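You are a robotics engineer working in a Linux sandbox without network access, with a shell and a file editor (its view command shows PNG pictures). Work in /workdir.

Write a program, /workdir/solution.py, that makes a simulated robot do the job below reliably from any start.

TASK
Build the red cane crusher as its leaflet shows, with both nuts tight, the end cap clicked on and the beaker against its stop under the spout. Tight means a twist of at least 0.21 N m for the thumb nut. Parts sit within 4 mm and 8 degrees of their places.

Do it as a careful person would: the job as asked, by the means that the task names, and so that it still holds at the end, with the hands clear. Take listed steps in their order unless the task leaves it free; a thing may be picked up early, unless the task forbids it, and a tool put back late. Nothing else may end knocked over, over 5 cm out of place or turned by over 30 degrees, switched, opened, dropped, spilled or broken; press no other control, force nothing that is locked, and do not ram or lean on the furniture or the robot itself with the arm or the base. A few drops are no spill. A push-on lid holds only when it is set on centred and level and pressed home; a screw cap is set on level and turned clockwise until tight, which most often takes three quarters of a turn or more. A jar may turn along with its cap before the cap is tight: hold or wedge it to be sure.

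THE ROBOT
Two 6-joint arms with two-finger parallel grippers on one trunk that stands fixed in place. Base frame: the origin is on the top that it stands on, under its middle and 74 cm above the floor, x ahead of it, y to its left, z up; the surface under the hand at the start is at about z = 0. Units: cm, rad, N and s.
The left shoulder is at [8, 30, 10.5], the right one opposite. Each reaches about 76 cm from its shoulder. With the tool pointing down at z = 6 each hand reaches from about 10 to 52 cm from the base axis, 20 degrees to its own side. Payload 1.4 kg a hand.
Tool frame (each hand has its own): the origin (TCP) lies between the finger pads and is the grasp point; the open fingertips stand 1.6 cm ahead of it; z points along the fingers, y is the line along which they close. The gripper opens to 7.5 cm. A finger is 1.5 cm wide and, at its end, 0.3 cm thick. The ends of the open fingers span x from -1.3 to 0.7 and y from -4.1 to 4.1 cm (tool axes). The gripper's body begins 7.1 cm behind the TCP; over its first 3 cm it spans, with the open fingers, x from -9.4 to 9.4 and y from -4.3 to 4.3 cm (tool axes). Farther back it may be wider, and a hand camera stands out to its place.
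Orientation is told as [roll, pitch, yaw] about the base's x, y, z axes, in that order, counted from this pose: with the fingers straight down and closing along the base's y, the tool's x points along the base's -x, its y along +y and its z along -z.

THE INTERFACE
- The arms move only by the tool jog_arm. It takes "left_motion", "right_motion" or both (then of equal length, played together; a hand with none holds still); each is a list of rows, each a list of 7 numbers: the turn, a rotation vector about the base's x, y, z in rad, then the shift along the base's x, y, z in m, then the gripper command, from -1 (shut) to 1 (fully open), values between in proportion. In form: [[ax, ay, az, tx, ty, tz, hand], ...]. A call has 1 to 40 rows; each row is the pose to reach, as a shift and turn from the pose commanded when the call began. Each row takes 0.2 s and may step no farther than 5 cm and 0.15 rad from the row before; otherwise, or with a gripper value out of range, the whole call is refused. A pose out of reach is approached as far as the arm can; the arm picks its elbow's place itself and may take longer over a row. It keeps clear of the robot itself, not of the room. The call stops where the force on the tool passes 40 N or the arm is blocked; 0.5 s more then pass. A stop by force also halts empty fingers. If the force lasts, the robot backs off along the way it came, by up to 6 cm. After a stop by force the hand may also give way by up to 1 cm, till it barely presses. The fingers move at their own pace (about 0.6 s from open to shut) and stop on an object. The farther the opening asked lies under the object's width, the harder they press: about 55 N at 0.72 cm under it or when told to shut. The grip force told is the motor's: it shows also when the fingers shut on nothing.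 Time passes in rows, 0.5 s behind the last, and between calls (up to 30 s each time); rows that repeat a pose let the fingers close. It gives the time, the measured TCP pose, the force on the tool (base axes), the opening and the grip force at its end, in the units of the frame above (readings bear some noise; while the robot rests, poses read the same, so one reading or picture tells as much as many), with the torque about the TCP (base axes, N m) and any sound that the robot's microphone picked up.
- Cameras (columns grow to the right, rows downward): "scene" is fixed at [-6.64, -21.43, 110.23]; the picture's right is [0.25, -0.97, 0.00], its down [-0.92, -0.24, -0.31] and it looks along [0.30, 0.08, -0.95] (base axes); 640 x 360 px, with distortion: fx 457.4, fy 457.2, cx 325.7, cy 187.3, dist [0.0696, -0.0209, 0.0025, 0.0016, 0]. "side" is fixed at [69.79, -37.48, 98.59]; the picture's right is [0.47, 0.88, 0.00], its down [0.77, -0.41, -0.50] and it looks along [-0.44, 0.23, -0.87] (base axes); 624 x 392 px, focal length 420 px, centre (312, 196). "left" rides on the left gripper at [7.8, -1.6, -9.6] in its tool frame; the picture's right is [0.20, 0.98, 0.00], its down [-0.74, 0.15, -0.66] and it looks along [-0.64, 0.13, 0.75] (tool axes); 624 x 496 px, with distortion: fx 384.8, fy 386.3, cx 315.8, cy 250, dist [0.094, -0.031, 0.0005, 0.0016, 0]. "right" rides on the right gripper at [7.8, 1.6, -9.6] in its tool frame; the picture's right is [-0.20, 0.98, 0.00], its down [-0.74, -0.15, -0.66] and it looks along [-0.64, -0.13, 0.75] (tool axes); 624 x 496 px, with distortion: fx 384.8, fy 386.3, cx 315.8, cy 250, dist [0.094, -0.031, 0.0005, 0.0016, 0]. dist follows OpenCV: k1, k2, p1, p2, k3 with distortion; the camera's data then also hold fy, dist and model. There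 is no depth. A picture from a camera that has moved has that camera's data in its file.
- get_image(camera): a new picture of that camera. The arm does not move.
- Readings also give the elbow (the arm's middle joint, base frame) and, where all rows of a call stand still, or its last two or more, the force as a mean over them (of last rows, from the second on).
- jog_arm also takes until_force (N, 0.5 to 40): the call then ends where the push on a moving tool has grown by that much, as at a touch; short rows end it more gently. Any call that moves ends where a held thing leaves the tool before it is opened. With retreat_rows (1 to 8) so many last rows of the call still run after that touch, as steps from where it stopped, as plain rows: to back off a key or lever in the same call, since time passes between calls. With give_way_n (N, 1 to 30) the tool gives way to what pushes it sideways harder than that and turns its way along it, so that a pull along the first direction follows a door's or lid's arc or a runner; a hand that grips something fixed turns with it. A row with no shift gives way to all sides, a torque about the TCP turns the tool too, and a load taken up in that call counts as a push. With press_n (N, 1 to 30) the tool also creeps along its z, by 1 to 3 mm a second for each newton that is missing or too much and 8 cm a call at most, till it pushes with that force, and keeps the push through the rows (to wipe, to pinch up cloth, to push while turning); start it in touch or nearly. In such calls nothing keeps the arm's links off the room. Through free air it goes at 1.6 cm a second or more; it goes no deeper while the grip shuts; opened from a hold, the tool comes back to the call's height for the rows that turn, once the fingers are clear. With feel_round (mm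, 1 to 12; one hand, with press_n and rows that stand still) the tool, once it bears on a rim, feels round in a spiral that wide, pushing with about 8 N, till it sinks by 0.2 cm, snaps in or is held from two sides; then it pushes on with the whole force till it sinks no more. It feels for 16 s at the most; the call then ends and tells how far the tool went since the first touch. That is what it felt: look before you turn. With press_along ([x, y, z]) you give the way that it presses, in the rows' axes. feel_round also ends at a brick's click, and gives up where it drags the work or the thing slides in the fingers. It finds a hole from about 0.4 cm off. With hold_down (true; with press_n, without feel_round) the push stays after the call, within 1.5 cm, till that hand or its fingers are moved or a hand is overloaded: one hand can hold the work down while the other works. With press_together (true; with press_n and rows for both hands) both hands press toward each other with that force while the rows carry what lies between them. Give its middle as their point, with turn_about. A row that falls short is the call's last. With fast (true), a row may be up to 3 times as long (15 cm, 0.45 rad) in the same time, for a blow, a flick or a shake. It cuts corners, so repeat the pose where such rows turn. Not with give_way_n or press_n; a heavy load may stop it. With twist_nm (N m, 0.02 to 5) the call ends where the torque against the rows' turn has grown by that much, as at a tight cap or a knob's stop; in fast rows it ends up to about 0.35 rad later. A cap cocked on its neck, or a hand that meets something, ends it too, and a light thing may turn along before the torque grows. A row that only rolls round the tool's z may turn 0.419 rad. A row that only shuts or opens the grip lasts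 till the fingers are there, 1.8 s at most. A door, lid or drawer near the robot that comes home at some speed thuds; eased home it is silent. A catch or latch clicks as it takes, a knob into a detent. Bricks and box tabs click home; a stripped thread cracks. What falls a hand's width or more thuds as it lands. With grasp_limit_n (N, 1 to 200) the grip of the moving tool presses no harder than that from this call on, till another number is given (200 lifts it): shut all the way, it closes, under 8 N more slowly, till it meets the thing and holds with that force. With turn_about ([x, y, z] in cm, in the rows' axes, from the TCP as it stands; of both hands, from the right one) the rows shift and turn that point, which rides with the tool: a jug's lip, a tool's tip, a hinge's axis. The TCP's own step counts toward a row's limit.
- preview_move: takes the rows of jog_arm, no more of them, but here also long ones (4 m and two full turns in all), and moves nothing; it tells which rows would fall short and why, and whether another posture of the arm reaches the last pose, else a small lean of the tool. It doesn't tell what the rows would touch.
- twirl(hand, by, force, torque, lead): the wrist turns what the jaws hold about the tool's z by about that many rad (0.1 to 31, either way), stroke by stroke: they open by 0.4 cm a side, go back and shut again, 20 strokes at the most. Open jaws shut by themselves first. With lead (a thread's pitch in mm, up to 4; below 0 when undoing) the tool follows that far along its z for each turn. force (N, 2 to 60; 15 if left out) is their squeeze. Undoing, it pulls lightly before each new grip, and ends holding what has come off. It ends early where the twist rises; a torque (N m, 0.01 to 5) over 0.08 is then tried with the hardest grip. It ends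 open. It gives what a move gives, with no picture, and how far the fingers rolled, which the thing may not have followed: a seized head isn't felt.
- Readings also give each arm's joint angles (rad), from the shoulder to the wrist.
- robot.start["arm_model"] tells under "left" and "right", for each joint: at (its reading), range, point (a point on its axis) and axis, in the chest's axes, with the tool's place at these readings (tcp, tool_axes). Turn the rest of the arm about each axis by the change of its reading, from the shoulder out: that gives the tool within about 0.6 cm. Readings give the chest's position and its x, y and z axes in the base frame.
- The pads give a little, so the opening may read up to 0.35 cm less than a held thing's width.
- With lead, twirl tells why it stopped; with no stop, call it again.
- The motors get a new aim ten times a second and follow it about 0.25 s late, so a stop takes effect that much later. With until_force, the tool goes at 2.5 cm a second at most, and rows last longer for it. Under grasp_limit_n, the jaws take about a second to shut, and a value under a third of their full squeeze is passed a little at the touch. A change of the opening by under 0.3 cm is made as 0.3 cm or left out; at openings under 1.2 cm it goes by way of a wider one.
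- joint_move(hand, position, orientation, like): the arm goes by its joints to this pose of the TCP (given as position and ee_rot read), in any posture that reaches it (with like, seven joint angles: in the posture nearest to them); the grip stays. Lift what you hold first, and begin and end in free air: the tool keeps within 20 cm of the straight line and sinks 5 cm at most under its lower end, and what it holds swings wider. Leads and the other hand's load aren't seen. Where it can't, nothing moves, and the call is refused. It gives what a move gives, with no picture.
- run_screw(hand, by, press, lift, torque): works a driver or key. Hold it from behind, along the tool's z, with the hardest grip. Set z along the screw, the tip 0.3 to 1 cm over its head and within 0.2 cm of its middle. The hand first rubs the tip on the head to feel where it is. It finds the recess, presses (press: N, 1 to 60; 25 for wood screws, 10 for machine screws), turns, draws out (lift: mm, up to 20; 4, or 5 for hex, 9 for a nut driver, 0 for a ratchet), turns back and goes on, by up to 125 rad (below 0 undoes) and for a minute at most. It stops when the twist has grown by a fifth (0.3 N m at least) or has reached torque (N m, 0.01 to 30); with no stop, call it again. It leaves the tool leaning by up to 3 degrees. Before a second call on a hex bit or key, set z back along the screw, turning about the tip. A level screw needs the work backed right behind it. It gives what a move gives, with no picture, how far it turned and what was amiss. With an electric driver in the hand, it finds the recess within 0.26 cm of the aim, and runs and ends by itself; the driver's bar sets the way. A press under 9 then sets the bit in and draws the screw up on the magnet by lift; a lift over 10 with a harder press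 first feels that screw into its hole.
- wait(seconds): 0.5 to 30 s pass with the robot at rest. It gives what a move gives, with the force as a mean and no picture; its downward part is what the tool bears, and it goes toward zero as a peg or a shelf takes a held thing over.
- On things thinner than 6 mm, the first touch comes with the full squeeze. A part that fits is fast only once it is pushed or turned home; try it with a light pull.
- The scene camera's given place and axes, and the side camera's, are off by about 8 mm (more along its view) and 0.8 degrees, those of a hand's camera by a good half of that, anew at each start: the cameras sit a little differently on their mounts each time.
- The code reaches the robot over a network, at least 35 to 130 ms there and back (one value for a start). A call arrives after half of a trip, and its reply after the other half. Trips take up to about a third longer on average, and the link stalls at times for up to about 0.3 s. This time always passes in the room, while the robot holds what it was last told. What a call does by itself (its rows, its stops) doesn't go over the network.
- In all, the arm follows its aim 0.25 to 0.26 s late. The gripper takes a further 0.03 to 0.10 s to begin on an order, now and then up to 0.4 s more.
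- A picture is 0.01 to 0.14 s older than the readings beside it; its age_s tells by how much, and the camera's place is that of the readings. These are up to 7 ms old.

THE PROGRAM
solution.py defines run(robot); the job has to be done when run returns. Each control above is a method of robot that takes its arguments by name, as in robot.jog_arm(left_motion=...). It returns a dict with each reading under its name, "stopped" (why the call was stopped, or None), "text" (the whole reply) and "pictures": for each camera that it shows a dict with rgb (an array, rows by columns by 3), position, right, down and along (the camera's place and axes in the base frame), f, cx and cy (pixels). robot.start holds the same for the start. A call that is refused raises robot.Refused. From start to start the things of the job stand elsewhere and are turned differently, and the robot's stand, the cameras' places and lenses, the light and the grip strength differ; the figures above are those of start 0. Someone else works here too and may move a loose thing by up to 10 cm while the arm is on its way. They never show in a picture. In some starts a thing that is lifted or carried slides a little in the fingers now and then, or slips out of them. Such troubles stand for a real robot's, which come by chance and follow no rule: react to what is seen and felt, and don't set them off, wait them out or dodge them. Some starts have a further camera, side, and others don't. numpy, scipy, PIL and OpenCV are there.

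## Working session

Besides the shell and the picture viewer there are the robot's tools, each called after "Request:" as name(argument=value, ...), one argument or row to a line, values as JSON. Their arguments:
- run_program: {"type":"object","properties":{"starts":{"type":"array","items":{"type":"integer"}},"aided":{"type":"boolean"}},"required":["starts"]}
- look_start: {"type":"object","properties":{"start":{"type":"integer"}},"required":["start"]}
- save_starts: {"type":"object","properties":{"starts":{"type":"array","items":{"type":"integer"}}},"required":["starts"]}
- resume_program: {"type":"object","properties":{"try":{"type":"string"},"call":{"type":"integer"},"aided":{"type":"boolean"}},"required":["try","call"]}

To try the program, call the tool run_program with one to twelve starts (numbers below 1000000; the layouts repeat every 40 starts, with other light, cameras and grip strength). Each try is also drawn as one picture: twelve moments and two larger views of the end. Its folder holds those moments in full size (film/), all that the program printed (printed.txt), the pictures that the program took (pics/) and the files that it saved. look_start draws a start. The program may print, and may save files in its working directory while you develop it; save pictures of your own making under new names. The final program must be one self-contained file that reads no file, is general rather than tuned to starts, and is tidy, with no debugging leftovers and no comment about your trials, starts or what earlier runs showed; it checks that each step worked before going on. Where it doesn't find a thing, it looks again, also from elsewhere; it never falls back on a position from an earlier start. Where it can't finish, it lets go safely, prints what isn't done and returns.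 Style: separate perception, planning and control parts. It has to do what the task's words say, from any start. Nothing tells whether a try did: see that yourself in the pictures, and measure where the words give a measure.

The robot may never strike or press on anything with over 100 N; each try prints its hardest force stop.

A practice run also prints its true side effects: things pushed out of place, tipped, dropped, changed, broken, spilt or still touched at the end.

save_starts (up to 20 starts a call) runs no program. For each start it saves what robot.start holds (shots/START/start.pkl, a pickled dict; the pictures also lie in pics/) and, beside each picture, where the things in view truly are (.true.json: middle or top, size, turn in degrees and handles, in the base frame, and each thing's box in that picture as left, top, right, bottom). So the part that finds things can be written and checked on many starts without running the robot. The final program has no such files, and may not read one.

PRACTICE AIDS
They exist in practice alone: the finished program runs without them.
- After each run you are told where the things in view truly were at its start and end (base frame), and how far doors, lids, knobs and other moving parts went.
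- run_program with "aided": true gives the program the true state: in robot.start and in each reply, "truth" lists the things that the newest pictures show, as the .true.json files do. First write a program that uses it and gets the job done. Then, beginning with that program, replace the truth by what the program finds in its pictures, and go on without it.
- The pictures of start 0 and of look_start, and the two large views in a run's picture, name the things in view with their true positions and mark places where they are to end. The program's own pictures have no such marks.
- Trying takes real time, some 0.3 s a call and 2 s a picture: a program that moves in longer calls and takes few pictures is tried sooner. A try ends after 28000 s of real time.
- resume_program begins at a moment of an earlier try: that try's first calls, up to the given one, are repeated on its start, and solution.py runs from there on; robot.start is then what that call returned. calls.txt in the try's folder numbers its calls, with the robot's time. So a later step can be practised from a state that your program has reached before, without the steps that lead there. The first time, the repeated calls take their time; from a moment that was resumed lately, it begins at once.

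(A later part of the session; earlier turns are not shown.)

```bash
cd /workdir && cat src/k_work.py
```

```text
class Worker(Scout):
    """Takes parts up and sets them down, guided by the hands' cameras. `tried` is the hand that last set about such a
    thing, with its posture."""
    tried = None

    def sighted(self, part, picture, span, lying):
        """Corrects the pose of a part, lying or in the air, by a fresh picture. Tells whether that shows it."""
        fit, frame = find_nearby(part, picture, self.scene.screens([part]), span, lying)
        moved = carry(frame.at, part.kind.shape.middle) - part.middle()
        log("sighted", part.kind.name, moved, fit)
        if fit > np.interp(norm(moved), (0.4, 0.9), (0.12, 0.42)):
            part.frame = frame
        return part.frame is frame

    def take(self, leg, alone=True):
        """Shuts a hand on a part in a leg's hold. Unless it is `alone`, the other arm has to stay where it is."""
        part, hand, drive = leg.part, leg.hand, self.drive
        grasp = part.frame.world() @ leg.hold
        self.tried = hand, self.arms[hand].joints_for(grasp)
        opening, back = self.approach(hand, part, leg.grip, grasp)
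        self.go(hand, self.arms[hand].joints_for(shifted(grasp, back)), opening, alone)
        for share, span in ((0.3, 1.0), (0.0, 0.3)):
            before = part.frame.world()
            if not (self.sighted(part, drive.picture(hand), span, alone) or part.seat or not alone):
                raise Missed(f"the {part.kind.name} is not where it was")
            grasp = follows(part.kind, before, part.frame.world(), leg.grip.point) @ grasp
            drive.reach(hand, shifted(grasp, share * back))
        log("at grasp", step_between(drive.tool(hand), grasp)[3:])
        if self.pinch(hand, part, leg.grip) > 0.2 and leg.grip.past:
            drive.fingers(hand, max(opening, drive.opening(hand) + 0.5))
            axis = part.frame.world()[:3, 2]
            drive.reach(hand, shifted(grasp, -0.25 * axis * np.sign(axis @ grasp[:3, 2])))
            self.pinch(hand, part, leg.grip)
        self.take_over(hand, part, leg.grip)

    def pick(self, leg):
        shift = way_off(self.scene, leg.part) if leg.drag is None else leg.drag
        try:
            self.take(leg)
        except Missed:
            self.withdraw(leg.hand)
            self.forget(leg.part)
            raise
        self.drive.load[leg.hand] = leg.part.kind.mass
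        self.drive.reach(leg.hand, shifted(self.drive.tool(leg.hand), shift))

    def hand_over(self, leg):
        """Passes a held part to the other hand, which takes it in a leg's hold."""
        drive, part, taker, giver = self.drive, leg.part, leg.hand, OTHER[leg.hand]
        self.check_hold(giver)
        holds = {giver: inverse(self.in_tool(giver)), taker: leg.hold}
        spaces = {hand: Space(self.arms[hand], self.riding(hand), self.scene.solids()) for hand in HANDS}
        self.go(giver, self.arms[giver].joints_for(meeting_pose(spaces, holds, self.rng) @ holds[giver]))
        self.check_hold(giver)
        at, riding = drive.tool(giver) @ self.in_tool(giver), self.held.pop(giver).frame
        part.loosen(at)
        self.scene.parts.append(part)
        try:
            self.take(leg, False)
        except Trouble:
            with contextlib.suppress(Trouble):
                self.withdraw(taker)
            self.scene.parts.remove(part)
            part.frame, self.held[giver] = riding, part
            raise
        drive.load[taker] = part.kind.mass
        drive.relax(giver)
        drive.fingers(giver, FULL_OPENING)
        drive.reach(giver, drive.tool(giver) @ pose(-5 * Z))
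        self.park(giver)

    def check_hold(self, hand, least=0.14):
        """Finds the held part's pose in the fingers; returns the picture that told it."""
        part = self.held[hand]
        if not self.holds(hand):
            raise Trouble(f"the {part.kind.name} has slipped from the fingers")
        picture = self.drive.picture(hand)
        if find_in_hand(part, [picture], self.arms[hand].mount()) < least:
            raise Trouble(f"the {part.kind.name} has shifted in the fingers")
        return picture

    def put(self, hand, rests):
        """Sets the held part down on the table, in the first of the rests that the hand can take it to."""
        drive, arm, kind = self.drive, self.arms[hand], self.held[hand].kind
        self.check_hold(hand, -1.0)
        turns = {0: np.arange(0, 360, 5), 1: np.zeros(1), 12: np.arange(15, 360, 30)}[kind.fold] * DEG
        for let_go, lying in rests:
            with contextlib.suppress(Trouble):
                at = best_pose(arm, self.scene.solids(), self.in_tool(hand), drive.opening(hand) + 0.9,
                               let_go @ spin(turns), (0.1 * Z, 2.5 * Z))
                break
        else:
            raise Trouble(f"no place to set the {kind.name} down")
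        tool = at @ inverse(self.in_tool(hand))
        self.tried = hand, arm.joints_for(tool)
        self.go(hand, arm.joints_for(shifted(tool, 2.5 * Z)))
        drive.reach(hand, shifted(tool, -0.25 * Z), 3.0)
        log("put", step_between(tool, drive.tool(hand))[3:])
        part = self.let_go(hand, 1.4)
        drive.play(hand, [drive.wish[hand]] * 4)
        part.frame.at = lying @ inverse(let_go) @ at if kind.fold else lying
        self.withdraw(hand)
        if not np.allclose(let_go, lying):
            self.forget(part)

    def put_aside(self, hand):
        part = self.held[hand]
        self.put(hand, itertools.chain(rests_for(self.scene, part), topples_for(self.scene, part, self.rng)))


class Fitting:
    """Brings the part that a hand holds into its seat, while the other hand's camera watches."""

    def __init__(self, worker, hand, seat):
        self.worker, self.hand, self.seat = worker, hand, seat
        self.drive, self.scene, self.arm, self.part = worker.drive, worker.scene, worker.arms[hand], worker.held[hand]
        self.out = self.scene.base.frame.at[:3, :3] @ seat.out
        self.seated, self.watched = None, False
        self.places = (np.array([(x, 0, 0) for x, _ in STUDS]) if seat.kind is PLATE
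                       else 0.7 * heading(np.arange(4) * np.pi / 2))

    def mesh_turn(self, at):
        """The least turn with which a gear in a pose meshes with the gear on the long shaft."""
        mate = next((part for part in self.scene.parts if part.kind is GEAR and part.seat
                     and part.seat.shaft is ROLL_SEATS[0]), None)
        if mate is None or self.seat.kind is not GEAR:
            return 0.0
        between = np.arctan2(*(at[:3, 3] - mate.middle())[1::-1])
        return wrap(2 * between - yaw_of(mate.frame.world()) - yaw_of(at) + np.pi / 12, np.pi / 6)

    def posture(self, distance):
        return self.arm.joints_for(shifted(self.seated, distance * self.out))

    def arrive(self):
        """Takes the part to where it waits before the first gate, and the other camera to a view of it."""
        worker, hand, seat = self.worker, self.hand, self.seat
        worker.check_hold(hand)
        turns = np.zeros(1) if seat.kind.fold == 1 else np.arange(96) * np.pi / 48
        poses = self.scene.base.frame.at @ pose(seat.place) @ spin(turns)
        poses = poses @ spin(np.array([self.mesh_turn(at) for at in poses]))
        at = best_pose(self.arm, self.scene.solids(), worker.in_tool(hand), self.drive.opening(hand), poses,
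                       way_in(self.scene, seat))
        self.seated = at @ inverse(worker.in_tool(hand))
        worker.tried = hand, self.posture(seat.gates[0])
        waiting = np.array([self.posture(seat.gates[0] + more) for more in (0.8, 1.1, 1.4, 1.7)])
        merits = worker.space(hand).clearance(waiting, 0.8) + 0.02 * np.arange(4) * (self.arm.room(waiting) > 0.04)
        worker.go(hand, waiting[merits.argmax()])
        self.watch(at)

    def watch(self, at):
        worker, hand, other, seat = self.worker, self.hand, OTHER[self.hand], self.seat
        postures = [self.drive.joints(hand), self.posture(seat.gates[0] / 2), self.posture(seat.drop)]
        middles, radii = (np.concatenate(each) for each in zip(*[worker.balls(hand, q) for q in postures]))
        space = Space(worker.arms[other], hand_balls(other, FULL_OPENING), self.scene.solids(), (middles, radii))
        points = np.concatenate([carry(at, self.places) + (gate + more) * self.out
                                 for gate, more in ((seat.gates[0], 0.8), (seat.gates[0], 0.0), (seat.gates[-1], 0.0))])
        eye = carry(self.drive.tool(hand), self.arm.mount()[:3, 3])
        for q in side_views(space, self.drive.lenses[other], self.drive.balls(hand), points, eye, self.scene.screens(),
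                            self.drive.joints(other), worker.rng):
            with contextlib.suppress(Trouble):
                if travel_between(q, self.drive.joints(other)) > 0.02:
                    worker.go(other, q, FULL_OPENING, tidy=False)
                self.watched = True
                return
        worker.make_room(hand, postures)

    def measure(self, gate):
        """Finds in fresh pictures the tool's pose, as the arm's model has it, in which the part is seated. Tells how
        far the hindmost of the part's places has still to go."""
        part, seat, base = self.part, self.seat, self.scene.base
        pictures = [self.worker.check_hold(self.hand)]
        if self.watched:
            pictures.append(self.drive.picture(OTHER[self.hand]))
        modelled, found = pictures[0].frame.at, find_crusher(self.scene, pictures, part)
        if found[base][0] < 0.3:
            raise Trouble("the crusher is not where it was")
        if self.watched and found[part][0] < 0.55:
            find_in_hand(part, pictures, self.arm.mount(), self.scene.screens())
            find_crusher(self.scene, pictures, part)
        into_model = modelled @ inverse(pictures[0].frame.at)
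        goal = base.frame.at @ pose(seat.place)
        if seat.shaft and gate == seat.gates[0]:
            top = seat.place[2] + gate - seat.shaft.place[2]
            goal = shifted(goal, (carry(self.scene.fitted(seat.shaft).frame.world(), top * Z) - goal[:3, 3]) * [1, 1, 0])
        at = inverse(goal) @ part.frame.world()
        log("off", at[:3, 3], "tilt", at[:2, 2] / DEG, "yaw", yaw_of(at) / DEG)
        move = follows(part.kind, part.frame.world(), goal, (0, 0, 0))
        move = turn_about(goal[:3, 3], rot_about(Z, self.mesh_turn(move @ part.frame.world()))) @ move
        self.seated = into_model @ move @ inverse(into_model) @ self.drive.tool(self.hand)
        places = carry(part.frame.world(), self.places)
        log("to go", (places - carry(move, places)) @ self.out)
        return np.max((places - carry(move, places)) @ self.out)

    def offset(self):
        """How far the part has still to go along its way, and its shift across the way."""
        origin = self.worker.in_tool(self.hand)[:3, 3]
        offset = carry(self.drive.tool(self.hand), origin) - carry(self.seated, origin)
        return offset @ self.out, offset - (offset @ self.out) * self.out

    def slide(self, distance):
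        """Moves the part on to a distance from its seat, a short way at a time, till something stops it."""
        while True:
            aim = max(distance, self.offset()[0] - 1.8)
            self.drive.reach(self.hand, shifted(self.seated, aim * self.out), 3.5)
            log("slide", aim, *self.offset(), self.drive.readings[self.hand + "_ft_force"])
            if aim == distance or self.offset()[0] > aim + 1.0:
                return

    def run_up(self, gate):
        """The distance from the seat at which the hand best sets out for a gate."""
        distances = gate + np.array((0.3, 0.6, 0.9, 1.2) if gate == self.seat.gates[0] else (0.3, 0.6))
        postures = np.array([self.posture(distance) for distance in distances])
        space = Space(self.arm, hand_balls(self.hand, self.drive.opening(self.hand)), self.scene.solids())
        return distances[np.argmax(space.clearance(postures, 0.2) + 0.05 * distances * (self.arm.room(postures) > 0.02))]

    def peck(self, gate, distance, aside):
        """Draws the part back from a gate and moves it on to a distance from its seat, shifted aside."""
        drive, hand = self.drive, self.hand
        up = drive.line(hand, shifted(self.seated, aside + self.run_up(gate) * self.out), step=0.7)
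        down = drive.line(hand, shifted(self.seated, aside + distance * self.out), self.arm.tool(up[-1]), 0.5)
        drive.play(hand, [*up, up[-1], *down])

    def enter(self, gate):
        """Gets the part past one of its seat's gates. After a miss it aims anew, and then a little round about."""
        drive, hand, seat, aside = self.drive, self.hand, self.seat, np.zeros(3)
        low = max(gate - 0.7, seat.drop - 0.2)
        if gate != seat.gates[0]:
            self.slide(gate + 0.5)
        for misses in range(7):
            if misses or gate == seat.gates[0] or seat.kind in (GEAR, PLATE):
                self.measure(gate)
            if misses:
                self.peck(gate, gate + 0.3, 0 * Z)
                aside = 0.15 * (misses > 1) * np.cross(heading(2.5 * misses), self.out) - 0.7 * self.offset()[1]
            self.peck(gate, low, aside)
            if gate - 0.35 <= self.offset()[0] < gate - 0.05:
                drive.reach(hand, shifted(self.seated, aside + (low - 0.35) * self.out), 2.5)
            log("peck", gate, *self.offset(), drive.readings[hand + "_ft_force"], drive.opening(hand))
            if self.offset()[0] < gate - 0.35:
                plain = not misses and norm(self.offset()[1]) < 0.35 and (seat.kind, gate) != (PLATE, seat.gates[-1])
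                if plain or self.measure(gate) < gate - 0.15 and norm(self.offset()[1]) < 0.6:
                    return
            drive.reach(hand, shifted(drive.tool(hand), max(gate + 0.4 - self.offset()[0], 0.2) * self.out), 3.5)
        raise Trouble(f"the {seat.kind.name} does not go in")

    def insert(self):
        """Brings the part into its seat and lets it go. If it does not go in, it is drawn back."""
        worker, seat = self.worker, self.seat
        self.arrive()
        self.drive.sounds.clear()
        try:
            for gate in seat.gates:
                self.enter(gate)
            self.slide(seat.drop - 0.25)
            if seat.kind is CAP and not self.snapped():
                self.press()
        except Trouble as trouble:
            log("  in fitting:", trouble)
            if worker.holds(self.hand):
                self.drive.push[self.hand] = np.zeros(3)
                self.drive.reach(self.hand, shifted(self.seated, (seat.gates[0] + 0.8) * self.out), 3.5)
                raise
        worker.let_go(self.hand).sit(seat, self.scene.base)
        worker.withdraw(self.hand)

    def snapped(self):
        return bool({"snap", "click"} & {*self.drive.sounds})

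    def press(self):
        """Pushes the part home, harder and harder, till it snaps, the arm is at its limit or the fingers slip."""
        drive, hand = self.drive, self.hand
        for force in range(6, 52, 3):
            before = self.offset()[0]
            drive.push[hand] = -force * self.out
            stopped = drive.play(hand, [self.posture(0.0)] * 3)
            log("press", force, *self.offset(), drive.readings[hand + "_ft_force"], drive.sounds)
            if self.snapped():
                return
            if stopped or self.offset()[0] < before - 0.8 or norm(self.offset()[1]) > 0.6 + 0.03 * force:
                break
        raise Trouble(f"the {self.seat.kind.name} does not snap on")


class Screwing:
    """Turns a thumb nut down its stud, stroke by stroke, with a leaning hand."""
    OPEN, TWIST = 4.1, 0.42

    def __init__(self, worker, nut):
        self.worker, self.drive, self.scene, self.nut = worker, worker.drive, worker.scene, nut
        self.at = self.scene.base.frame.at @ pose((*nut.seat.place[:2], PLATE_TOP + 0.2))
        solids = self.scene.solids([nut])
        plans = {hand: longest_stroke(Space(worker.arms[hand], hand_balls(hand, self.OPEN), solids), self.at)
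                 for hand in HANDS}
        self.hand = min(plans, key=lambda hand: plans[hand][0])
        self.tools = plans[self.hand][1]
        if self.tools is None:
            raise Trouble("no hand can turn the thumb nut")
        self.arm = worker.arms[self.hand]
        log("stroke", self.hand, 7.5 * (len(self.tools) - 1), np.arccos(-self.tools[0][2, 2]) / DEG, plans[self.hand][0])

    def sight(self):
        """Finds the nut's height over the plate, and sets the stroke about the nut as the hand's camera sees it."""
        picture = self.drive.picture(self.hand)
        modelled, self.nut.frame.cov = picture.frame.at, doubt(np.array([0.5, 0.5, 1]) * DEG, (0.03, 0.03, 0.3))
        find_crusher(self.scene, [picture])
        at = modelled @ inverse(picture.frame.at) @ self.scene.base.frame.at
        shift = carry(at, (*self.nut.seat.place[:2], PLATE_TOP + 0.2)) - self.at[:3, 3]
        self.at, self.tools = shifted(self.at, shift), shifted(self.tools, shift)
        log("nut", shift, self.nut.frame.at[2, 3] - PLATE_TOP)
        return self.nut.frame.at[2, 3] - PLATE_TOP

    def arrive(self):
        worker, grasp = self.worker, self.tools[len(self.tools) // 2]
        worker.tried = self.hand, self.arm.joints_for(grasp)
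        worker.make_room(self.hand, self.arm.joints_for(self.tools))
        back = worker.approach(self.hand, self.nut, NUT.grips[0], grasp)[1]
        worker.go(self.hand, self.arm.joints_for(shifted(grasp, back)), self.OPEN)
        self.sight()
        self.drive.reach(self.hand, self.tools[len(self.tools) // 2])
        self.swing_back()

    def postures(self, step):
        """The stroke's postures, a step of turn apart."""
        turns = -np.arange(0, (len(self.tools) - 1) * np.pi / 24, step)
        return self.arm.joints_for(turn_about(self.at[:3, 3], rot_about(Z, turns)) @ self.tools[0])

    def swing_back(self):
        """Opens the fingers and takes them back to the stroke's start."""
        self.drive.relax(self.hand)
        self.drive.fingers(self.hand, self.OPEN)
        postures = self.postures(7.5 * DEG)
        self.drive.play(self.hand, postures[travel_between(postures, self.drive.joints(self.hand)).argmin()::-1])

    def grip(self):
        self.drive.fingers(self.hand, 2.0)
        if not 2.4 < self.drive.opening(self.hand) < 3.2:
            self.drive.fingers(self.hand, self.OPEN)
            raise Trouble("the fingers did not get the thumb nut")

    def twist(self):
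        return self.drive.readings[f"{self.hand}_moment"][2]

    def run_down(self):
        """Turns the nut till it bears on the plate. Returns the twist that the arm reads when the nut runs free."""
        free, height, turned, stops = [0.05], self.sight(), 0.0, 0
        for _ in range(90):
            self.grip()
            stopped = self.drive.play(self.hand, self.postures((6 if height > 0.25 else 3) * DEG), twist_nm=0.25)
            free += [self.twist()] * (not stopped)
            self.swing_back()
            turned, stops = turned + len(self.tools) * np.pi / 24, stops + 1 if stopped else 0
            if stopped or turned > 2.5 * np.pi:
                before, height, turned = height, self.sight(), 0.0
                if stopped and height < (0.1 if stops < 3 else 0.33):
                    return np.median(free)
                if not stopped and height > max(before - 0.04, 0.3):
                    break
        if height > THREAD - 0.15:
            self.nut.loosen(self.nut.frame.world())
        raise Trouble("the thumb nut does not run down its stud")

    def tighten(self):
        self.arrive()
        wanted = self.run_down() + self.TWIST
        for _ in range(4):
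            self.grip()
            for posture in self.postures(2 * DEG):
                if self.drive.play(self.hand, [posture] * 2) or self.twist() > wanted:
                    break
            twist = self.twist()
            log("twist", twist, wanted)
            self.drive.relax(self.hand)
            self.drive.fingers(self.hand, self.OPEN)
            if twist > wanted:
                self.nut.frame.at, self.nut.frame.cov = pose((*self.nut.seat.place[:2], PLATE_TOP)), doubt(0.01, 0.03)
                return
            self.swing_back()
        raise Trouble("the thumb nut does not get tight")
```

```bash
cd /workdir && python3 - <<'E'
exec(open('/workdir/dev/sub.py').read())
between('l_build','    def leave(self):',None,'''    def leave(self):
        """Sets down what is held and takes the hands clear."""
        for hand in HANDS * 4:
            with contextlib.suppress(Trouble):
                if hand in self.held and not self.holds(hand):
                    self.forget(self.let_go(hand))
                if hand in self.held:
                    self.put_aside(hand)
            with contextlib.suppress(Trouble):
                self.park(hand)


def run(robot):
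    builder = Builder(robot)
    try:
        builder.build()
    except Trouble as trouble:
        print(f"Stopped: {trouble}. Not done:", ", ".join(seat.kind.name for seat in SEATS[builder.done:]))
    builder.leave()
''')
E
cat fk.sh; (./fk.sh 0 1 2 3 4 5 6 7 8 9 > tmp/fk15a.txt 2>&1 &); cat src/a_geom.py src/b_arm.py
```

```text
#!/bin/bash
# fk.sh [starts] : offline planner harness on two cores
cd /workdir; L=${@:-$(ls tmp/G*.pkl | tr -dc '0-9\n' | sort -n)}
echo $L | tr ' ' '\n' | MALLOC_TRIM_THRESHOLD_=300000000 MALLOC_MMAP_THRESHOLD_=300000000 xargs -P2 -n1 python3 dev/fake.py 2>&1 | sort -n | cut -c1-330
"""Builds the cane crusher with two arms. Units: cm, rad, N, s; poses are 4 x 4 matrices in the base frame."""
import contextlib
import functools
import itertools
from dataclasses import dataclass, field

import cv2
import numpy as np
from scipy import ndimage, sparse
from scipy.linalg import block_diag
from scipy.sparse.csgraph import connected_components, dijkstra
from scipy.spatial import ConvexHull
from scipy.spatial.distance import cdist
from scipy.spatial.transform import Rotation

X, Y, Z = np.eye(3)
DEG = np.pi / 180
HANDS = ("left", "right")


def log(*words):
    pass


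def snap(*words):
    pass


class Trouble(Exception):
    """A step did not work."""


class Missed(Trouble):
    """A part was not where a hand went for it."""


class Lost(Trouble):
    """A part was sought all over the table in vain."""


# ======================================================================================================================
# Geometry
# ======================================================================================================================

def norm(v, keep=False):
    length = np.sqrt(np.einsum("...i,...i", v, v))
    return length[..., None] if keep else length


def unit(v):
    v = np.asarray(v, float)
    return v / np.maximum(norm(v, True), 1e-12)


def dot(a, b):
    return np.einsum("...i,...i", a, b)


def wrap(angle, period=2 * np.pi):
    return (angle + period / 2) % period - period / 2


def skew(v):
    m = np.zeros(v.shape + (3,))
    m[..., 0, 1], m[..., 0, 2], m[..., 1, 2] = -v[..., 2], v[..., 1], -v[..., 0]
    return m - np.swapaxes(m, -1, -2)


def rot(vector):
    """Rotation matrices of rotation vectors."""
    vector = np.asarray(vector, float)
    angle = norm(vector)[..., None, None]
    k = skew(unit(vector))
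    return np.eye(3) + np.sin(angle) * k + (1 - np.cos(angle)) * (k @ k)


def rot_about(axis, angle):
    return rot(np.asarray(angle, float)[..., None] * axis)


def rotvec(matrix):
    return Rotation.from_matrix(matrix.reshape(-1, 3, 3)).as_rotvec().reshape(matrix.shape[:-1])


def rot_onto(a, b):
    """The least rotation that takes direction a to direction b."""
    axis = np.cross(a, b)
    return rot_about(unit(axis) if norm(axis) > 1e-9 else X, np.arctan2(norm(axis), a @ b))


def pose(position=(0, 0, 0), axes=np.eye(3)):
    position, axes = np.asarray(position, float), np.asarray(axes, float)
    t = np.zeros(np.broadcast(position[..., 0], axes[..., 0, 0]).shape + (4, 4))
    t[..., :3, :3], t[..., :3, 3], t[..., 3, 3] = axes, position, 1
    return t


def inverse(t):
    axes = np.swapaxes(t[..., :3, :3], -1, -2)
    return pose(-(axes @ t[..., :3, 3:])[..., 0], axes)


def carry(t, points):
    """Points taken through one pose or many."""
    points = np.asarray(points, float)
    if points.ndim == 1:
        return t[..., :3, :3] @ points + t[..., :3, 3]
    return points @ np.swapaxes(t[..., :3, :3], -1, -2) + t[..., None, :3, 3]


def shifted(t, by):
    return pose(t[..., :3, 3] + by, t[..., :3, :3])


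def nudged(t, step):
    """A pose turned about its own origin by step[:3] and shifted by step[3:]."""
    return pose(t[..., :3, 3] + step[..., 3:], rot(step[..., :3]) @ t[..., :3, :3])


def step_between(a, b):
    return np.concatenate([rotvec(b[..., :3, :3] @ np.swapaxes(a[..., :3, :3], -1, -2)),
                           b[..., :3, 3] - a[..., :3, 3]], -1)


def turn_about(point, axes):
    return pose(point - axes @ point, axes)


def yaw_of(t):
    return np.arctan2(t[1, 0], t[0, 0])


def heading(angle):
    angle = np.asarray(angle, float)
    return np.stack([np.cos(angle), np.sin(angle), 0 * angle], -1)


def lattice(*axes):
    return np.stack(np.meshgrid(*axes, indexing="ij"), -1).reshape(-1, len(axes))


@dataclass
class Solid:
    """A box, or a cylinder along its z, with round bores along z given as (x, y, radius). A smooth one has no
    creases that show."""
    at: np.ndarray
    half: np.ndarray
    round: bool
    bores: tuple = ()
    smooth: bool = False

    def moved(self, t):
        return Solid(t @ self.at, self.half, self.round, self.bores, self.smooth)

    def distance(self, points):
        """Signed distance of points, the bores left aside."""
        p = (points - self.at[:3, 3]) @ self.at[:3, :3]
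        if self.round:
            d = np.stack([np.hypot(p[..., 0], p[..., 1]), np.abs(p[..., 2])], -1) - self.half[1:]
        else:
            d = np.abs(p) - self.half
        return norm(np.maximum(d, 0)) + np.minimum(d.max(-1), 0)

    def holds(self, points):
        p = (points - self.at[:3, 3]) @ self.at[:3, :3]
        inside = self.distance(points) < 0
        for x, y, radius in self.bores:
            inside &= np.hypot(p[..., 0] - x, p[..., 1] - y) > radius
        return inside

    def span(self, eye, rays):
        """Where the rays eye + t * ray enter and leave the solid; they miss it where enter >= leave."""
        o, d = (eye - self.at[:3, 3]) @ self.at[:3, :3], rays @ self.at[:3, :3]
        d = np.where(np.abs(d) < 1e-9, 1e-9, d)
        a, b = (-self.half - o) / d, (self.half - o) / d
        enter, leave = np.maximum.reduce(np.minimum(a, b).T.copy()), np.minimum.reduce(np.maximum(a, b).T.copy())
        if self.round:
            a, b = _circle_span(o[:2], d[:, :2], self.half[0])
            enter, leave = np.maximum(enter, a), np.minimum(leave, b)
        for x, y, radius in self.bores:
            a, b = _circle_span(o[:2] - (x, y), d[:, :2], radius)
            enter = np.where((a <= enter) & (enter < b), b, enter)
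        return enter, leave


def _circle_span(origin, rays, radius):
    a = dot(rays, rays)
    middle = -(rays @ origin) / a
    half = np.sqrt(np.maximum(middle ** 2 - (origin @ origin - radius ** 2) / a, 0))
    return middle - half, middle + half


def tube(radius, z0, z1, bore=0.0, at=(0, 0), smooth=False):
    return Solid(pose((*at, (z0 + z1) / 2)), np.array([radius, radius, (z1 - z0) / 2]), True,
                 ((0, 0, bore),) if bore else (), smooth)


def block(xs, ys, zs, bores=(), smooth=False):
    ends = np.array([xs, ys, zs], float)
    return Solid(pose(ends.mean(1)), np.abs(ends[:, 1] - ends[:, 0]) / 2, False, tuple(bores), smooth)


def rod(a, b, radius):
    a, b = np.array(a, float), np.array(b, float)
    return Solid(pose((a + b) / 2, rot_onto(Z, unit(b - a))), np.array([radius, radius, norm(b - a) / 2]), True)


def spin(angle):
    return pose(axes=rot_about(Z, angle))


# ======================================================================================================================
# The robot's build
# ======================================================================================================================

SIDE = {"left": 1, "right": -1}
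OTHER = {"left": "right", "right": "left"}
JOINT_LOW = np.array([-2.2, -1.3, 0.5, -1.52, 0.3, -2.04])
JOINT_HIGH = np.array([2.0, 2.0, 3.0, 1.52, 2.84, 2.04])
LINK_STEPS = np.array([[2, 0, 0], [0, 0, 26.41], [-6, 0, 24.5], [0, 0, 7.4], [0, 0, 0], [4.4, 0, 16.63]])
LINK_MASSES = ((1, (0, 0, 13), 1.5), (2, (-3, 0, 12), 1.0), (3, (0, 0, 3.7), 0.45), (5, (0, 0, 6), 1.15))
TOOL_DOWN = np.diag([-1.0, 1.0, -1.0])
FULL_OPENING = 7.5
FINGER_TIP = 1.62
FINGER_EDGE = 0.8
# The finger, level by level along the tool's z: z, x of its slanted side, thickness.
FINGER = np.array([[-7.0, -9.3, 2.4], [-5.4, -9.3, 2.3], [-4.8, -7.5, 2.1], [-4.0, -5.8, 1.85], [-3.0, -4.5, 1.5],
                   [-1.0, -2.6, 0.75], [0.0, -1.7, 0.55], [FINGER_TIP, -0.35, 0.22]])
FOOT_PLATES = [block((2.3, 9.7), (20 * side, 40 * side), (-1, 0.4)) for side in (1, -1)]
TRUNK = FOOT_PLATES + [tube(4.2, -1, 8, at=(6, 30)), tube(4.2, -1, 8, at=(6, -30)), tube(5.3, -1, 8.5),
                       rod((1, 0, 7), (-15, 0, 53), 2.2), tube(10, 52, 74, at=(-12, 0)),
                       block((-8, 4.5), (-23, 23), (-1, 12))]
GUARDED = TRUNK + [tube(6.6, 7.2, 12, at=(6, 30 * side)) for side in (1, -1)]
BODY, OTHER_ARM = "robot's body", "other arm"


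class Arm:
    """An arm's kinematics. Its values tell how it differs from its drawing: the offsets of its joints' readings, the
    joints' sag per N m, and the steps of the camera's mount and of the arm's foot. For the step at hand it keeps the
    postures in which it failed, and by how much it is to shy from the robot's own parts."""
    EXPECTED = np.r_[np.zeros(6), np.array([0, 0.08, 0.1, 0.3, 1.0, 0.5]) * DEG, np.zeros(12)]
    SPREAD = np.r_[np.array([0.3, 1.2, 1.2, 3, 2, 2, 0.01, 0.06, 0.06, 0.2, 0.4, 0.3, 0.6, 0.6, 0.6]) * DEG,
                   [0.4] * 3, np.array([0.4, 1.0, 0.3]) * DEG, 1.5, 0.5, 0.5]

    def __init__(self, hand):
        self.hand, self.side, self.values = hand, SIDE[hand], self.EXPECTED.copy()
        self.axes = np.array([-self.side * Z, Y, Y, Y, -self.side * X, -self.side * Z])
        self.start_afresh()

    def start_afresh(self):
        self.failed_in, self.shy = [], {BODY: 0.0, OTHER_ARM: 0.0}

    def foot(self):
        return nudged(pose((6.0, 30.0 * self.side, 10.5)), self.values[18:])

    def mount(self):
        """The camera's pose in the tool frame."""
        along = unit([-0.643, 0.1332 * self.side, 0.7543])
        right = unit(np.cross(along, Z))
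        return nudged(pose((7.83, -1.62 * self.side, -9.65), np.c_[right, np.cross(along, right), along]),
                      self.values[12:18])

    def frames(self, q):
        """The frames of the six links, each at its joint, and of the tool: shape (..., 7, 4, 4)."""
        turns = rot((np.asarray(q) - [0, 0, 0, 0, np.pi / 2, 0])[..., None] * self.axes)
        foot = self.foot()
        frames, axes, origin = [], foot[:3, :3], foot[:3, 3]
        for j in range(6):
            axes = axes @ turns[..., j, :, :]
            frames.append(pose(origin, axes))
            origin = origin + axes @ LINK_STEPS[j]
        return np.stack(frames + [pose(origin, axes)], -3)

    def tool(self, q):
        return self.frames(q)[..., 6, :, :]

    def jacobian(self, q, point):
        """Turn (rows 0 to 2) and shift (rows 3 to 5) of a point that rides on the tool, for each joint."""
        frames = self.frames(q)[..., :6, :, :]
        axes = (frames[..., :3, :3] @ self.axes[..., None])[..., 0]
        return np.swapaxes(np.concatenate([axes, np.cross(axes, point[..., None, :] - frames[..., :3, 3])], -1), -1, -2)

    def torques(self, q, load=0.0):
        """The torque (N m) about each joint of the arm's weight and of a load (kg) in its fingers."""
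        frames = self.frames(q)
        axes = (frames[..., :6, :3, :3] @ self.axes[..., None])[..., 0]
        torques = np.zeros(np.shape(q))
        for link, middle, mass in LINK_MASSES + ((6, (0, 0, 0), load),):
            arms = carry(frames[..., link, :, :], middle)[..., None, :] - frames[..., :6, :3, 3]
            torques += dot(np.cross(arms, -0.0981 * mass * Z), axes) * (np.arange(6) <= link)
        return torques

    def joints_for(self, t):
        """The joints that give tool poses, elbow up; NaN where out of reach."""
        t = inverse(self.foot()) @ t
        x, z = t[..., :3, 0], t[..., :3, 2]
        wrist = t[..., :3, 3] - LINK_STEPS[5, 0] * x - LINK_STEPS[5, 2] * z
        azimuth = np.arctan2(wrist[..., 1], wrist[..., 0])
        out, across = heading(azimuth), heading(azimuth + np.pi / 2)
        link = unit(z - dot(z, across)[..., None] * across)
        fourth = wrist - LINK_STEPS[3, 2] * link
        radius, height = dot(fourth, out) - LINK_STEPS[0, 0], fourth[..., 2]
        upper, fore = norm(LINK_STEPS[1:3])
        cosine = (radius ** 2 + height ** 2 - upper ** 2 - fore ** 2) / (2 * upper * fore)
        bend = np.arccos(np.where(np.abs(cosine) < 1, cosine, np.nan))
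        q2 = np.arctan2(radius, height) - np.arctan2(fore * np.sin(bend), upper + fore * np.cos(bend))
        q3 = bend + np.arctan2(-LINK_STEPS[2, 0], LINK_STEPS[2, 2])
        q4 = wrap(np.arctan2(dot(link, out), link[..., 2]) - q2 - q3)
        q5 = np.arccos(np.clip(-self.side * dot(z, across), -1, 1))
        unrolled = np.cross(across, link)
        q6 = -self.side * np.arctan2(dot(np.cross(unrolled, x), z), dot(unrolled, x))
        return np.stack([-self.side * azimuth, q2, q3, q4, q5, q6], -1)

    def true_joints(self, read, load=0.0):
        return read + self.values[:6] + self.values[6:12] * self.torques(read, load)

    def read_joints(self, true, load=0.0):
        guess = true - self.values[:6]
        return guess + true - self.true_joints(guess, load)

    def room(self, q):
        """How far true postures are from the joints' ends and from the stretched elbow and wrist."""
        read = q - self.values[:6]
        return np.nan_to_num(np.minimum(read - JOINT_LOW, JOINT_HIGH - read).min(-1), nan=-1.0)

    def camera(self, read):
        """The camera's pose for read joints, and its step for a change of each of the values."""
        true, foot = self.true_joints(read), self.foot()
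        tool = self.tool(true)
        camera = tool @ self.mount()
        rates, by_foot = self.jacobian(true, camera[:3, 3]), np.eye(6)
        by_foot[3:, :3] = -skew(camera[:3, 3] - foot[:3, 3])
        return camera, np.c_[rates, rates * self.torques(read), np.kron(np.eye(2), tool[:3, :3]), by_foot]

    def balls(self, q, riding):
        """Middles and radii of balls that fill the arm, with the balls that ride on the tool first."""
        frames = self.frames(q)
        groups = [(6, riding)] + [(link, LINK_BALLS[link]) for link in (3, 2, 1)]
        return (np.concatenate([carry(frames[..., link, :, :], balls[:, :3]) for link, balls in groups], -2),
                np.concatenate([balls[:, 3] for _, balls in groups]))


def _finger_balls():
    balls, z = [], FINGER_TIP - 0.11
    while z > -6.5:
        back, thickness = (np.interp(z, FINGER[:, 0], FINGER[:, k]) for k in (1, 2))
        radius, pitch = thickness / 2, max(0.4, thickness * 0.75)
        first, last = back + 1.2 * radius, FINGER_EDGE - radius
        balls += [(x, radius, z, radius) for x in np.linspace(first, last, int(np.ceil((last - first) / pitch)) + 1)]
        z -= pitch
    return np.array(balls)


def _row_of_balls(a, b, radius, count):
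    return np.c_[np.linspace(a, b, count), np.full(count, radius)]


FINGER_BALLS = _finger_balls()
PALM_BALLS = np.c_[lattice(np.linspace(-8.2, -0.4, 5), np.linspace(-3.2, 3.2, 4), [-7.2]), np.full(20, 1.4)]
LINK_BALLS = {1: np.r_[_row_of_balls((0, 0, 0), (0, 0, 22), 3.6, 6), [[0, 0, 26.4, 4.8]]],
              2: np.r_[[[-5.5, 0, 3, 5.8]], _row_of_balls((-6, 0, 8), (-6, 0, 20), 3.4, 4), [[-6, 0, 24.5, 4.6]]],
              3: np.array([[-5.5, 0, 7.0, 3.5], [-8.0, 0, 7.4, 3.5]])}


def hand_balls(hand, opening):
    """Balls (x, y, z, radius) that fill the fingers, the gripper's body and the camera, in the tool frame."""
    finger = FINGER_BALLS + [0, opening / 2, 0, 0]
    across = -SIDE[hand] * 1.8
    return np.r_[finger, finger * [1, -1, 1, 1], PALM_BALLS, _row_of_balls((-4.4, 0, -10), (-4.4, 0, -17), 3.3, 4),
                 [[-8, 0, -9.3, 1.7]], _row_of_balls((0, 0.2 * across, -12), (7, across, -11), 0.9, 6),
                 [[9.0, across, -10.7, 2.0]]]
```

```bash
cd /workdir && cat src/c_shape.py
```

```text
# ======================================================================================================================
# The kit
# ======================================================================================================================

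class Shape:
    """A part as solids: `rough` ones to keep clear of, `fine` ones whose edges are matched with pictures."""

    def __init__(self, fine, rough=None, rings=(), lines=(), pitch=0.16):
        """Further edges may be given: `rings` as (x, y, z, radius, outward z), `lines` as (a, b, outward)."""
        self.fine, self.rough, self.pitch = fine, rough or fine, pitch
        rows = [edge for solid in fine if not solid.smooth for edge in self._edges_of(solid)]
        rows = np.concatenate([np.zeros((0, 10))] + rows)
        turn = np.linspace(0, 2 * np.pi, 8, endpoint=False)[:, None] + np.pi / 8
        around = np.cos(turn) * rows[:, None, 6:9] + np.sin(turn) * np.cross(rows[:, 3:6], rows[:, 6:9])[:, None]
        free = ~np.any([solid.holds(rows[:, None, :3] + 0.04 * around) for solid in fine], 0)
        rows[:, 6:9] = unit((around * free[..., None]).sum(1))
        rows = [rows[np.isin(free.sum(1), (1, 2, 3, 5, 6, 7))]]
        for x, y, z, radius, outward in rings:
            rows.append(self._ring((x, y), radius, z))
            rows[-1][:, 6:9] = outward * Z
        self.sides = [(s, inverse(s.at), self._line(*(np.outer((-1, 1), Z) * s.half), X)) for s in fine if s.round]
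        self.creases = np.concatenate(rows + [self._line(*np.array(line, float)) for line in lines])
        points = self.creases[:, :3]
        self.middle = (points.min(0) + points.max(0)) / 2
        self.size = norm(points - self.middle).max()

    def _ring(self, middle, radius, z):
        count = max(14, int(2 * np.pi * radius / self.pitch))
        out = heading(np.arange(count) * 2 * np.pi / count)
        return np.c_[(*middle, z) + radius * out, np.cross(Z, out), out, np.full(count, 2 * np.pi * radius / count)]

    def _line(self, a, b, out):
        count = int(norm(b - a) / self.pitch + 0.013) + 1
        share = (np.arange(count)[:, None] + 0.5) / count
        return np.c_[a + (b - a) * share, np.tile([*unit(b - a), *out, norm(b - a) / count], (count, 1))]

    @staticmethod
    def placed(rows, t):
        turned = (rows[:, :9].reshape(-1, 3) @ t[:3, :3].T).reshape(-1, 9)
        turned[:, :3] += t[:3, 3]
        return np.hstack([turned, rows[:, 9:]])

    def _edges_of(self, solid):
        circles = list(solid.bores) + [(0, 0, solid.half[0])] * solid.round
        edges = [self._ring((x, y), r, end * solid.half[2]) for x, y, r in circles for end in (-1, 1)]
        if not solid.round:
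            for axis, a, b in itertools.product(range(3), (-1, 1), (-1, 1)):
                ends = [np.roll([end, a, b], axis) * solid.half for end in (-1, 1)]
                edges.append(self._line(*ends, np.roll(Y, axis)))
        return [self.placed(rows, solid.at) for rows in edges]

    def edges(self, eye):
        """Rows (point, tangent, outward direction, length) of the creases and of the outlines seen from `eye`."""
        rows = [self.creases]
        for solid, into, line in self.sides:
            x, y, _ = carry(into, eye)
            swing = np.arccos(min(1.0, solid.half[0] / np.hypot(x, y)))
            for angle in np.arctan2(y, x) + np.array([-swing, swing]):
                side = line.copy()
                side[:, 6:8] = np.cos(angle), np.sin(angle)
                side[:, :2] = side[:, 6:8] * solid.half[0]
                rows.append(self.placed(side, solid.at))
        return np.concatenate(rows)


class Domed(Shape):
    """A shape with a dome on top: the piece of a ball about a point of its axis that stands over a level."""

    def __init__(self, fine, rough, rings, middle, radius, level):
        super().__init__(fine, rough, rings)
        self.dome = middle * Z, radius, level

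    def edges(self, eye):
        rows, (middle, radius, level) = super().edges(eye), self.dome
        rays = unit(eye - rows[:, :3])
        nearest = rows[:, :3] + np.maximum(dot(middle - rows[:, :3], rays), 0)[:, None] * rays
        hidden = (norm(nearest - middle) < radius) & (nearest[:, 2] > level)
        facing = pose(middle, rot_onto(Z, unit(eye - middle)))
        outline = self.placed(self._ring((0, 0), radius, radius ** 2 / norm(eye - middle)), facing)
        return np.r_[rows[~hidden], outline[outline[:, 2] > level]]


@dataclass(eq=False)
class Grip:
    """The fingers close across `width` about a point of a part, which then lies about `depth` ahead of the TCP. Where
    `past` is given, the fingertips reach just so far past that point along the part's axis, from its top and from its
    bottom. With `slack`, the part may turn in the fingers and so be narrower by that much."""
    point: tuple
    width: float
    depth: float = 1.0
    past: tuple = None
    effort: float = 0.0
    turns: int = 24
    slack: float = 0.0


@dataclass(eq=False)
class Kind:
    """A kind of part, with its z along its axis. `signs` tell how it looks, its tints first, `rests` the tilts about its x
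    in which it lies, and `fold` tells how often it repeats about its axis (0 if it is round). `puts` holds the tilts in
    which it may be let go on the table, each with the tilt that it then takes."""
    name: str
    shape: Shape
    signs: tuple = ()
    rests: tuple = (0,)
    fold: int = 0
    grips: tuple = ()
    puts: tuple = ((0, 0),)
    mass: float = 0.02

    def __post_init__(self):
        rim = np.concatenate([heading(np.arange(16) * np.pi / 8) + end * Z for end in (-1, 1)])
        self.hulls = [carry(s.at, (rim if s.round else lattice(*[(-1, 1)] * 3)) * s.half) for s in self.shape.rough]
        self.corners = np.concatenate(self.hulls)
        self.balls = np.concatenate([_balls_of(solid) for solid in self.shape.rough])
        self.centre = np.average([s.at[:3, 3] for s in self.shape.rough], 0, [s.half.prod() for s in self.shape.rough])

    def resting(self, axes, middle, level):
        """The pose in which the part, so turned, stands on a level with its middle over a point."""
        origin = np.r_[middle[:2], 0] - axes @ self.shape.middle
        origin[2] = level - (self.corners @ axes[2]).min()
        return pose(origin, axes)


def _balls_of(solid):
    radius = min(solid.half.min(), 1.2)
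    counts = np.ceil(2 * (solid.half - radius) / max(radius, 0.6) - 0.01).astype(int) + 1
    points = lattice(*[np.linspace(radius - half, half - radius, n) for half, n in zip(solid.half, counts)])
    if solid.round:
        points[:, :2] *= np.abs(points[:, :2]).max(1, keepdims=True) / np.maximum(norm(points[:, :2], True), 1e-9)
    return np.c_[carry(solid.at, points), np.full(len(points), 1.15 * radius)]


SOCKETS = ((-3.1, 1.55), (3.1, 1.55), (0.0, 4.85))
STUDS = ((-8.2, 3.2), (8.2, 3.2))
BOARD_TOP, BASE_TOP, TRAY_FLOOR, SOCKET_TOP, STUD_TOP = 1.2, 1.6, 8.0, 9.2, 18.6
PLATE_TOP, THREAD = 17.1, 0.75
STOP_MIDDLE = np.array([0.0, -5.62, 0.0])
CARD_LEAN, SHEET_DEPTH = 30 * DEG, 19.7


def _base_shape():
    fine = [block((-11.5, 11.5), (-9, 9), (0, BASE_TOP)), block((-7, 7), (0.45, 5.95), (BASE_TOP, 7)),
            block((-10.5, 10.5), (-1.3, 7.7), (7, TRAY_FLOOR)), block((-1.3, 1.3), (-4, -1.3), (7.7, 7.95)),
            block((-10.5, 10.5), (7.4, 7.7), (TRAY_FLOOR, 8.7))]
    for side in (-1, 1):
        fine += [block((10.2 * side, 10.5 * side), (-1.3, 7.4), (TRAY_FLOOR, 8.7)),
                 block((1.0 * side, 10.2 * side), (-1.3, -1.0), (TRAY_FLOOR, 8.7)),
                 block((1.1 * side, 1.3 * side), (-4, -1.3), (7.95, 8.2))]
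    fine += [tube(0.4, TRAY_FLOOR, STUD_TOP, at=at) for at in STUDS]
    fine += [tube(1.41, TRAY_FLOOR, SOCKET_TOP, 0.92, at) for at in SOCKETS]
    stop = [block((2.63, 2.93), (-1.18, 1.18), (BASE_TOP, 2.35)).moved(pose(STOP_MIDDLE) @ spin(k * np.pi / 4))
            for k in range(5)]
    return Shape(fine, fine + stop, pitch=0.3)


def _roll_shape(top):
    return Shape([tube(0.59, 0, 1.5), tube(2.14, 1.5, 7.4), tube(0.59, 7.4, top)], pitch=0.2)


def _gear_shape():
    tooth = np.array([[1.82, -0.29, 0], [2.2, -0.23, 0], [2.55, -0.09, 0]])
    outline = np.concatenate([carry(spin(k * np.pi / 6), np.r_[tooth, tooth[::-1] * [1, -1, 1]]) for k in range(12)])
    sides = list(zip(outline, np.roll(outline, -1, 0)))
    teeth = [block((1.7, 2.45), (-0.15, 0.15), (0, 1), smooth=True).moved(spin(k * np.pi / 6)) for k in range(12)]
    return Shape([tube(1.2, 1, 2, 0.63), tube(1.82, 0, 1, 0.63, smooth=True)] + teeth,
                 [tube(1.2, 1, 2), tube(2.55, 0, 1)], rings=[(0, 0, 0, 0.6, -1)],
                 lines=[(a, b, unit(np.cross(b - a, Z))) for a, b in sides] + [(a + Z, b + Z, Z) for a, b in sides])


def _crank_shape():
    end = (8.8, 0)
    arm = [tube(1.3, 0, 2, 0.62), block((1, 8.8), (-0.73, 0.73), (0.4, 1.3)), tube(1, 0, 1.6, at=end)]
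    handle = [tube(r, z0, z1, at=end, smooth=True) for r, z0, z1 in ((0.85, 1.6, 2.8), (1.1, 2.8, 5.4), (1, 5.4, 6.25))]
    return Shape(arm + handle, arm + [tube(1.15, 1.6, 6.6, at=end)], rings=[(*end, 6.6, 0.6, 1)], pitch=0.2)


def _plate_shape():
    holes = [(x, y - 3.2, 0.46) for x, y in STUDS] + [(x, y - 3.2, 0.93) for x, y in SOCKETS]
    return Shape([block((-10, 10), (-3, 3), (0, 0.8), holes)], pitch=0.2)


def _stand_shape():
    """A leaflet's stand: the card leans towards +x, over the foot sheet, on two gussets."""
    lean = pose(axes=rot_about(Y, CARD_LEAN))
    card = block((0, 0.3), (-21.1, 21.1), (0, 30.6)).moved(lean)
    sheet = block((0, SHEET_DEPTH), (-21.1, 21.1), (0, 0.25))
    tip, top = np.array([18.6, 0, 0.25]), carry(lean, (0.3, 0, 24.2))
    slope = pose(tip, rot_onto(Z, unit(top - tip)))
    pieces = [(slope, (-13, 0), (-1, 9)), (slope, (-6.9, 0), (9, 15)), (slope, (-2, 0), (15, 20)), (lean, (0, 5), (3, 19))]
    gussets = [block(xs, (y - 0.15, y + 0.15), zs).moved(at) for y in (-12.7, 12.7) for at, xs, zs in pieces]
    return Shape([card, sheet], [card, sheet] + gussets, pitch=0.5,
                 lines=[(top + y * Y, tip + y * Y, unit([1, 0, 0.3])) for y in (-12.7, 12.7)])


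BASE = Kind("base", _base_shape())
BUSH = Kind("bush", Shape([tube(0.87, 0, 1.1, 0.63), tube(1.25, 1.1, 1.55, 0.63, smooth=True),
                           tube(1.25, 1.1, 1.7, 0.78)], [tube(0.87, 0, 1.1), tube(1.25, 1.1, 1.7)]),
            ("brass",), (0, 180, 71, 90), 0,
            [Grip((0, 0, 1.4), 2.5, past=(0.68, 0.18)), Grip((0, 0, 0.45), 1.74, past=(0.3, 0.5), effort=0.2),
             Grip((0, 0, 1.4), 2.5, 1.3, past=(0.1, 0.1), effort=5.0)],
            ((0, 0), (71, 71), (103, 71)))
SHORT_ROLL = Kind("short roll", _roll_shape(11.3), ("grey", "black", "ribbed", "thick"), (0, 90), 0,
                  [Grip((0, 0, 5.0), 4.28, 0.0), Grip((0, 0, 6.4), 4.28, 0.4), Grip((0, 0, 9.3), 1.18, 0.0, effort=0.3),
                   Grip((0, 0, 3.2), 4.28, 1.25, effort=6.0), Grip((0, 0, 5.6), 4.28, 1.25, effort=6.0),
                   Grip((0, 0, 2.3), 4.28, 1.25, effort=8.0), Grip((0, 0, 8.6), 1.18, effort=4.0),
                   Grip((0, 0, 10.6), 1.18, effort=4.0), Grip((0, 0, 0.6), 1.18, 1.25, effort=8.0)],
                  ((90, 90),), 0.3)
LONG_ROLL = Kind("long roll", _roll_shape(14.4), SHORT_ROLL.signs, (0, 90), 0,
                 SHORT_ROLL.grips + [Grip((0, 0, 12.0), 1.18, 0.4, effort=0.4)], ((90, 90),), 0.3)
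ROLLS = (SHORT_ROLL, LONG_ROLL)
RIBS = Shape([tube(2.1, 1.9, 7.0, smooth=True)], pitch=0.3,
             lines=[(2.1 * out + 1.9 * Z, 2.1 * out + 7 * Z, out) for out in heading(np.arange(18) * np.pi / 9)])
SLEEVE = Kind("sleeve", Shape([tube(0.94, 0, 8.3, 0.55)]), ("black", "grey", "thin"), (0, 90), 0,
              [Grip((0, 0, 6.6), 1.88, 0.4), Grip((0, 0, 4.2), 1.88)], ((0, 0), (90, 90)), 0.03)
PLATE = Kind("top plate", _plate_shape(), ("red",), (0,), 1,
             [Grip((x, 0, 0.4), 6.0, past=(0.65, 0.65), turns=2) for x in (0, -3, 3, -6.6, 6.6)]
             + [Grip((x, 0, 0.4), 6.0, past=(0.27, 0.27), effort=3.0, turns=2) for x in (0, -3, 3)], mass=0.17)
NUT = Kind("thumb nut", Shape([tube(0.87, 0, 0.5, 0.5), tube(1.47, 0.5, 1.5, 0.42)]), ("brass",), (0, 90, 55, 180), 0,
           [Grip((0, 0, 1.0), 2.9, past=(0.65, 0.35))], ((0, 0), (20, 0), (90, 90), (103, 90)))
GEAR = Kind("gear", _gear_shape(), ("black", "grey"), (0, 180, 24, 150, 90), 12,
            [Grip((0, 0, 1.6), 2.4, past=(0.5, 0.3))], ((0, 0), (30, 0), (90, 90)), 0.03)
CRANK = Kind("crank", _crank_shape(), ("grey",), (0, 85, -85), 1,
             [Grip((0, 0, 1.3), 2.6, past=(0.9, 0.5)), Grip((8.8, 0, 4.2), 2.2, effort=4.0),
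              Grip((8.8, 0, 3.3), 2.2, 1.3, effort=8.0)],
             ((0, 0), (89, 89), (-89, -89)), 0.06)
CAP = Kind("end cap", Domed([tube(1.19, 0, 1.3)], [tube(1.2, 0, 1.8)], [(0, 0, 0, 0.71, -1)], 0.24, 1.58, 1.3),
           ("black",), (0, 180, 90), 0, [Grip((0, 0, 0.75), 2.4, past=(0.5, 0.55))],
           ((0, 0), (20, 0), (90, 90), (103, 90)))
BEAKER = Kind("beaker", Shape([tube(2.52, 0, 0.2, smooth=True), tube(2.52, 0, 4.8, 2.37)], [tube(2.52, 0, 4.8)],
                              pitch=0.25), ("grey",), (0, 25, 90), 0,
              [Grip((0, 0, 3.4), 5.04, 0.4), Grip((0, 0, 4.2), 5.04, 1.25, effort=4.0, turns=48)],
              ((0, 0), (20, 0), (90, 90)))
TILE = block((-14, 14), (-14, 14), (0, BOARD_TOP))
TILE_CORE = block((-13.8, 13.8), (-13.8, 13.8), (0, BOARD_TOP - 0.25))
BOARDS = {1: Shape([TILE] + [tube(1.6, BOARD_TOP, 2.9, 0.66, (9.05, y)) for y in (-8.5, 0, 8.5)], pitch=0.3),
          -1: Shape([TILE], [TILE] + [block((6.3, 13.7), (y - 0.5, y + 0.5), (1.2, 2.2)) for y in (-5, 5)], pitch=0.3)}
STAND = _stand_shape()


@dataclass(eq=False)
class Seat:
    """A part's place in the base's frame, to which it comes from the direction `out`. On its way it enters or passes
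    something at each of the distances in `gates`, and it falls the last `drop` on its own. `shaft` is the seat of the
    roll over whose shaft it goes, and `droop` the angle by which it then hangs towards its x."""
    kind: Kind
    place: tuple
    gates: tuple
    drop: float = 0.0
    shaft: object = None
    out: tuple = (0, 0, 1)
    droop: float = 0.0

    def at(self, turn):
        """The pose of the seated part, turned so far about its axis."""
        return pose(self.place, rot_about(Z, turn) @ rot_about(Y, self.droop))

    def offset(self, at):
        """How far a part's pose lies before the seat, and how far beside its way."""
        offset = at[:3, 3] - self.place
        return offset @ self.out, norm(np.cross(offset, self.out))


ROLL_SEATS = [Seat(kind, (*at, 8.3), (1.5,)) for kind, at in zip((LONG_ROLL, SHORT_ROLL, SHORT_ROLL), SOCKETS[::-1])]


def _on_shaft(kind, roll, z, gates=(), drop=0.0, droop=0.0):
    top = roll.place[2] + roll.kind.corners[:, 2].max()
    return Seat(kind, (*roll.place[:2], z), (top - z, *gates), drop, roll, droop=droop)


CRANK_SEAT = _on_shaft(CRANK, ROLL_SEATS[0], 19.9, droop=3.7 * DEG)
SEATS = ([Seat(BUSH, (*roll.place[:2], 8.1), (1.1,), 0.45) for roll in ROLL_SEATS] + ROLL_SEATS
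         + [Seat(SLEEVE, (*at, TRAY_FLOOR), (STUD_TOP - TRAY_FLOOR,)) for at in STUDS]
         + [Seat(PLATE, (0, 3.2, 16.3), (6.4, 3.3, 2.3))]
         + [_on_shaft(BUSH, roll, 16.0, (1.1,), 0.45) for roll in ROLL_SEATS]
         + [Seat(NUT, (*at, PLATE_TOP + THREAD), (STUD_TOP - PLATE_TOP - THREAD,)) for at in STUDS]
         + [_on_shaft(GEAR, roll, 17.7, (1.0,) * (roll.kind is SHORT_ROLL)) for roll in ROLL_SEATS]
         + [CRANK_SEAT, _on_shaft(CAP, ROLL_SEATS[0], 21.92),
            Seat(BEAKER, (0, -5.6, BASE_TOP + 0.1), (0.9,), out=(0, -0.995, 0.1))])
COUNTS = {seat.kind: sum(other.kind is seat.kind for other in SEATS) for seat in SEATS}
```

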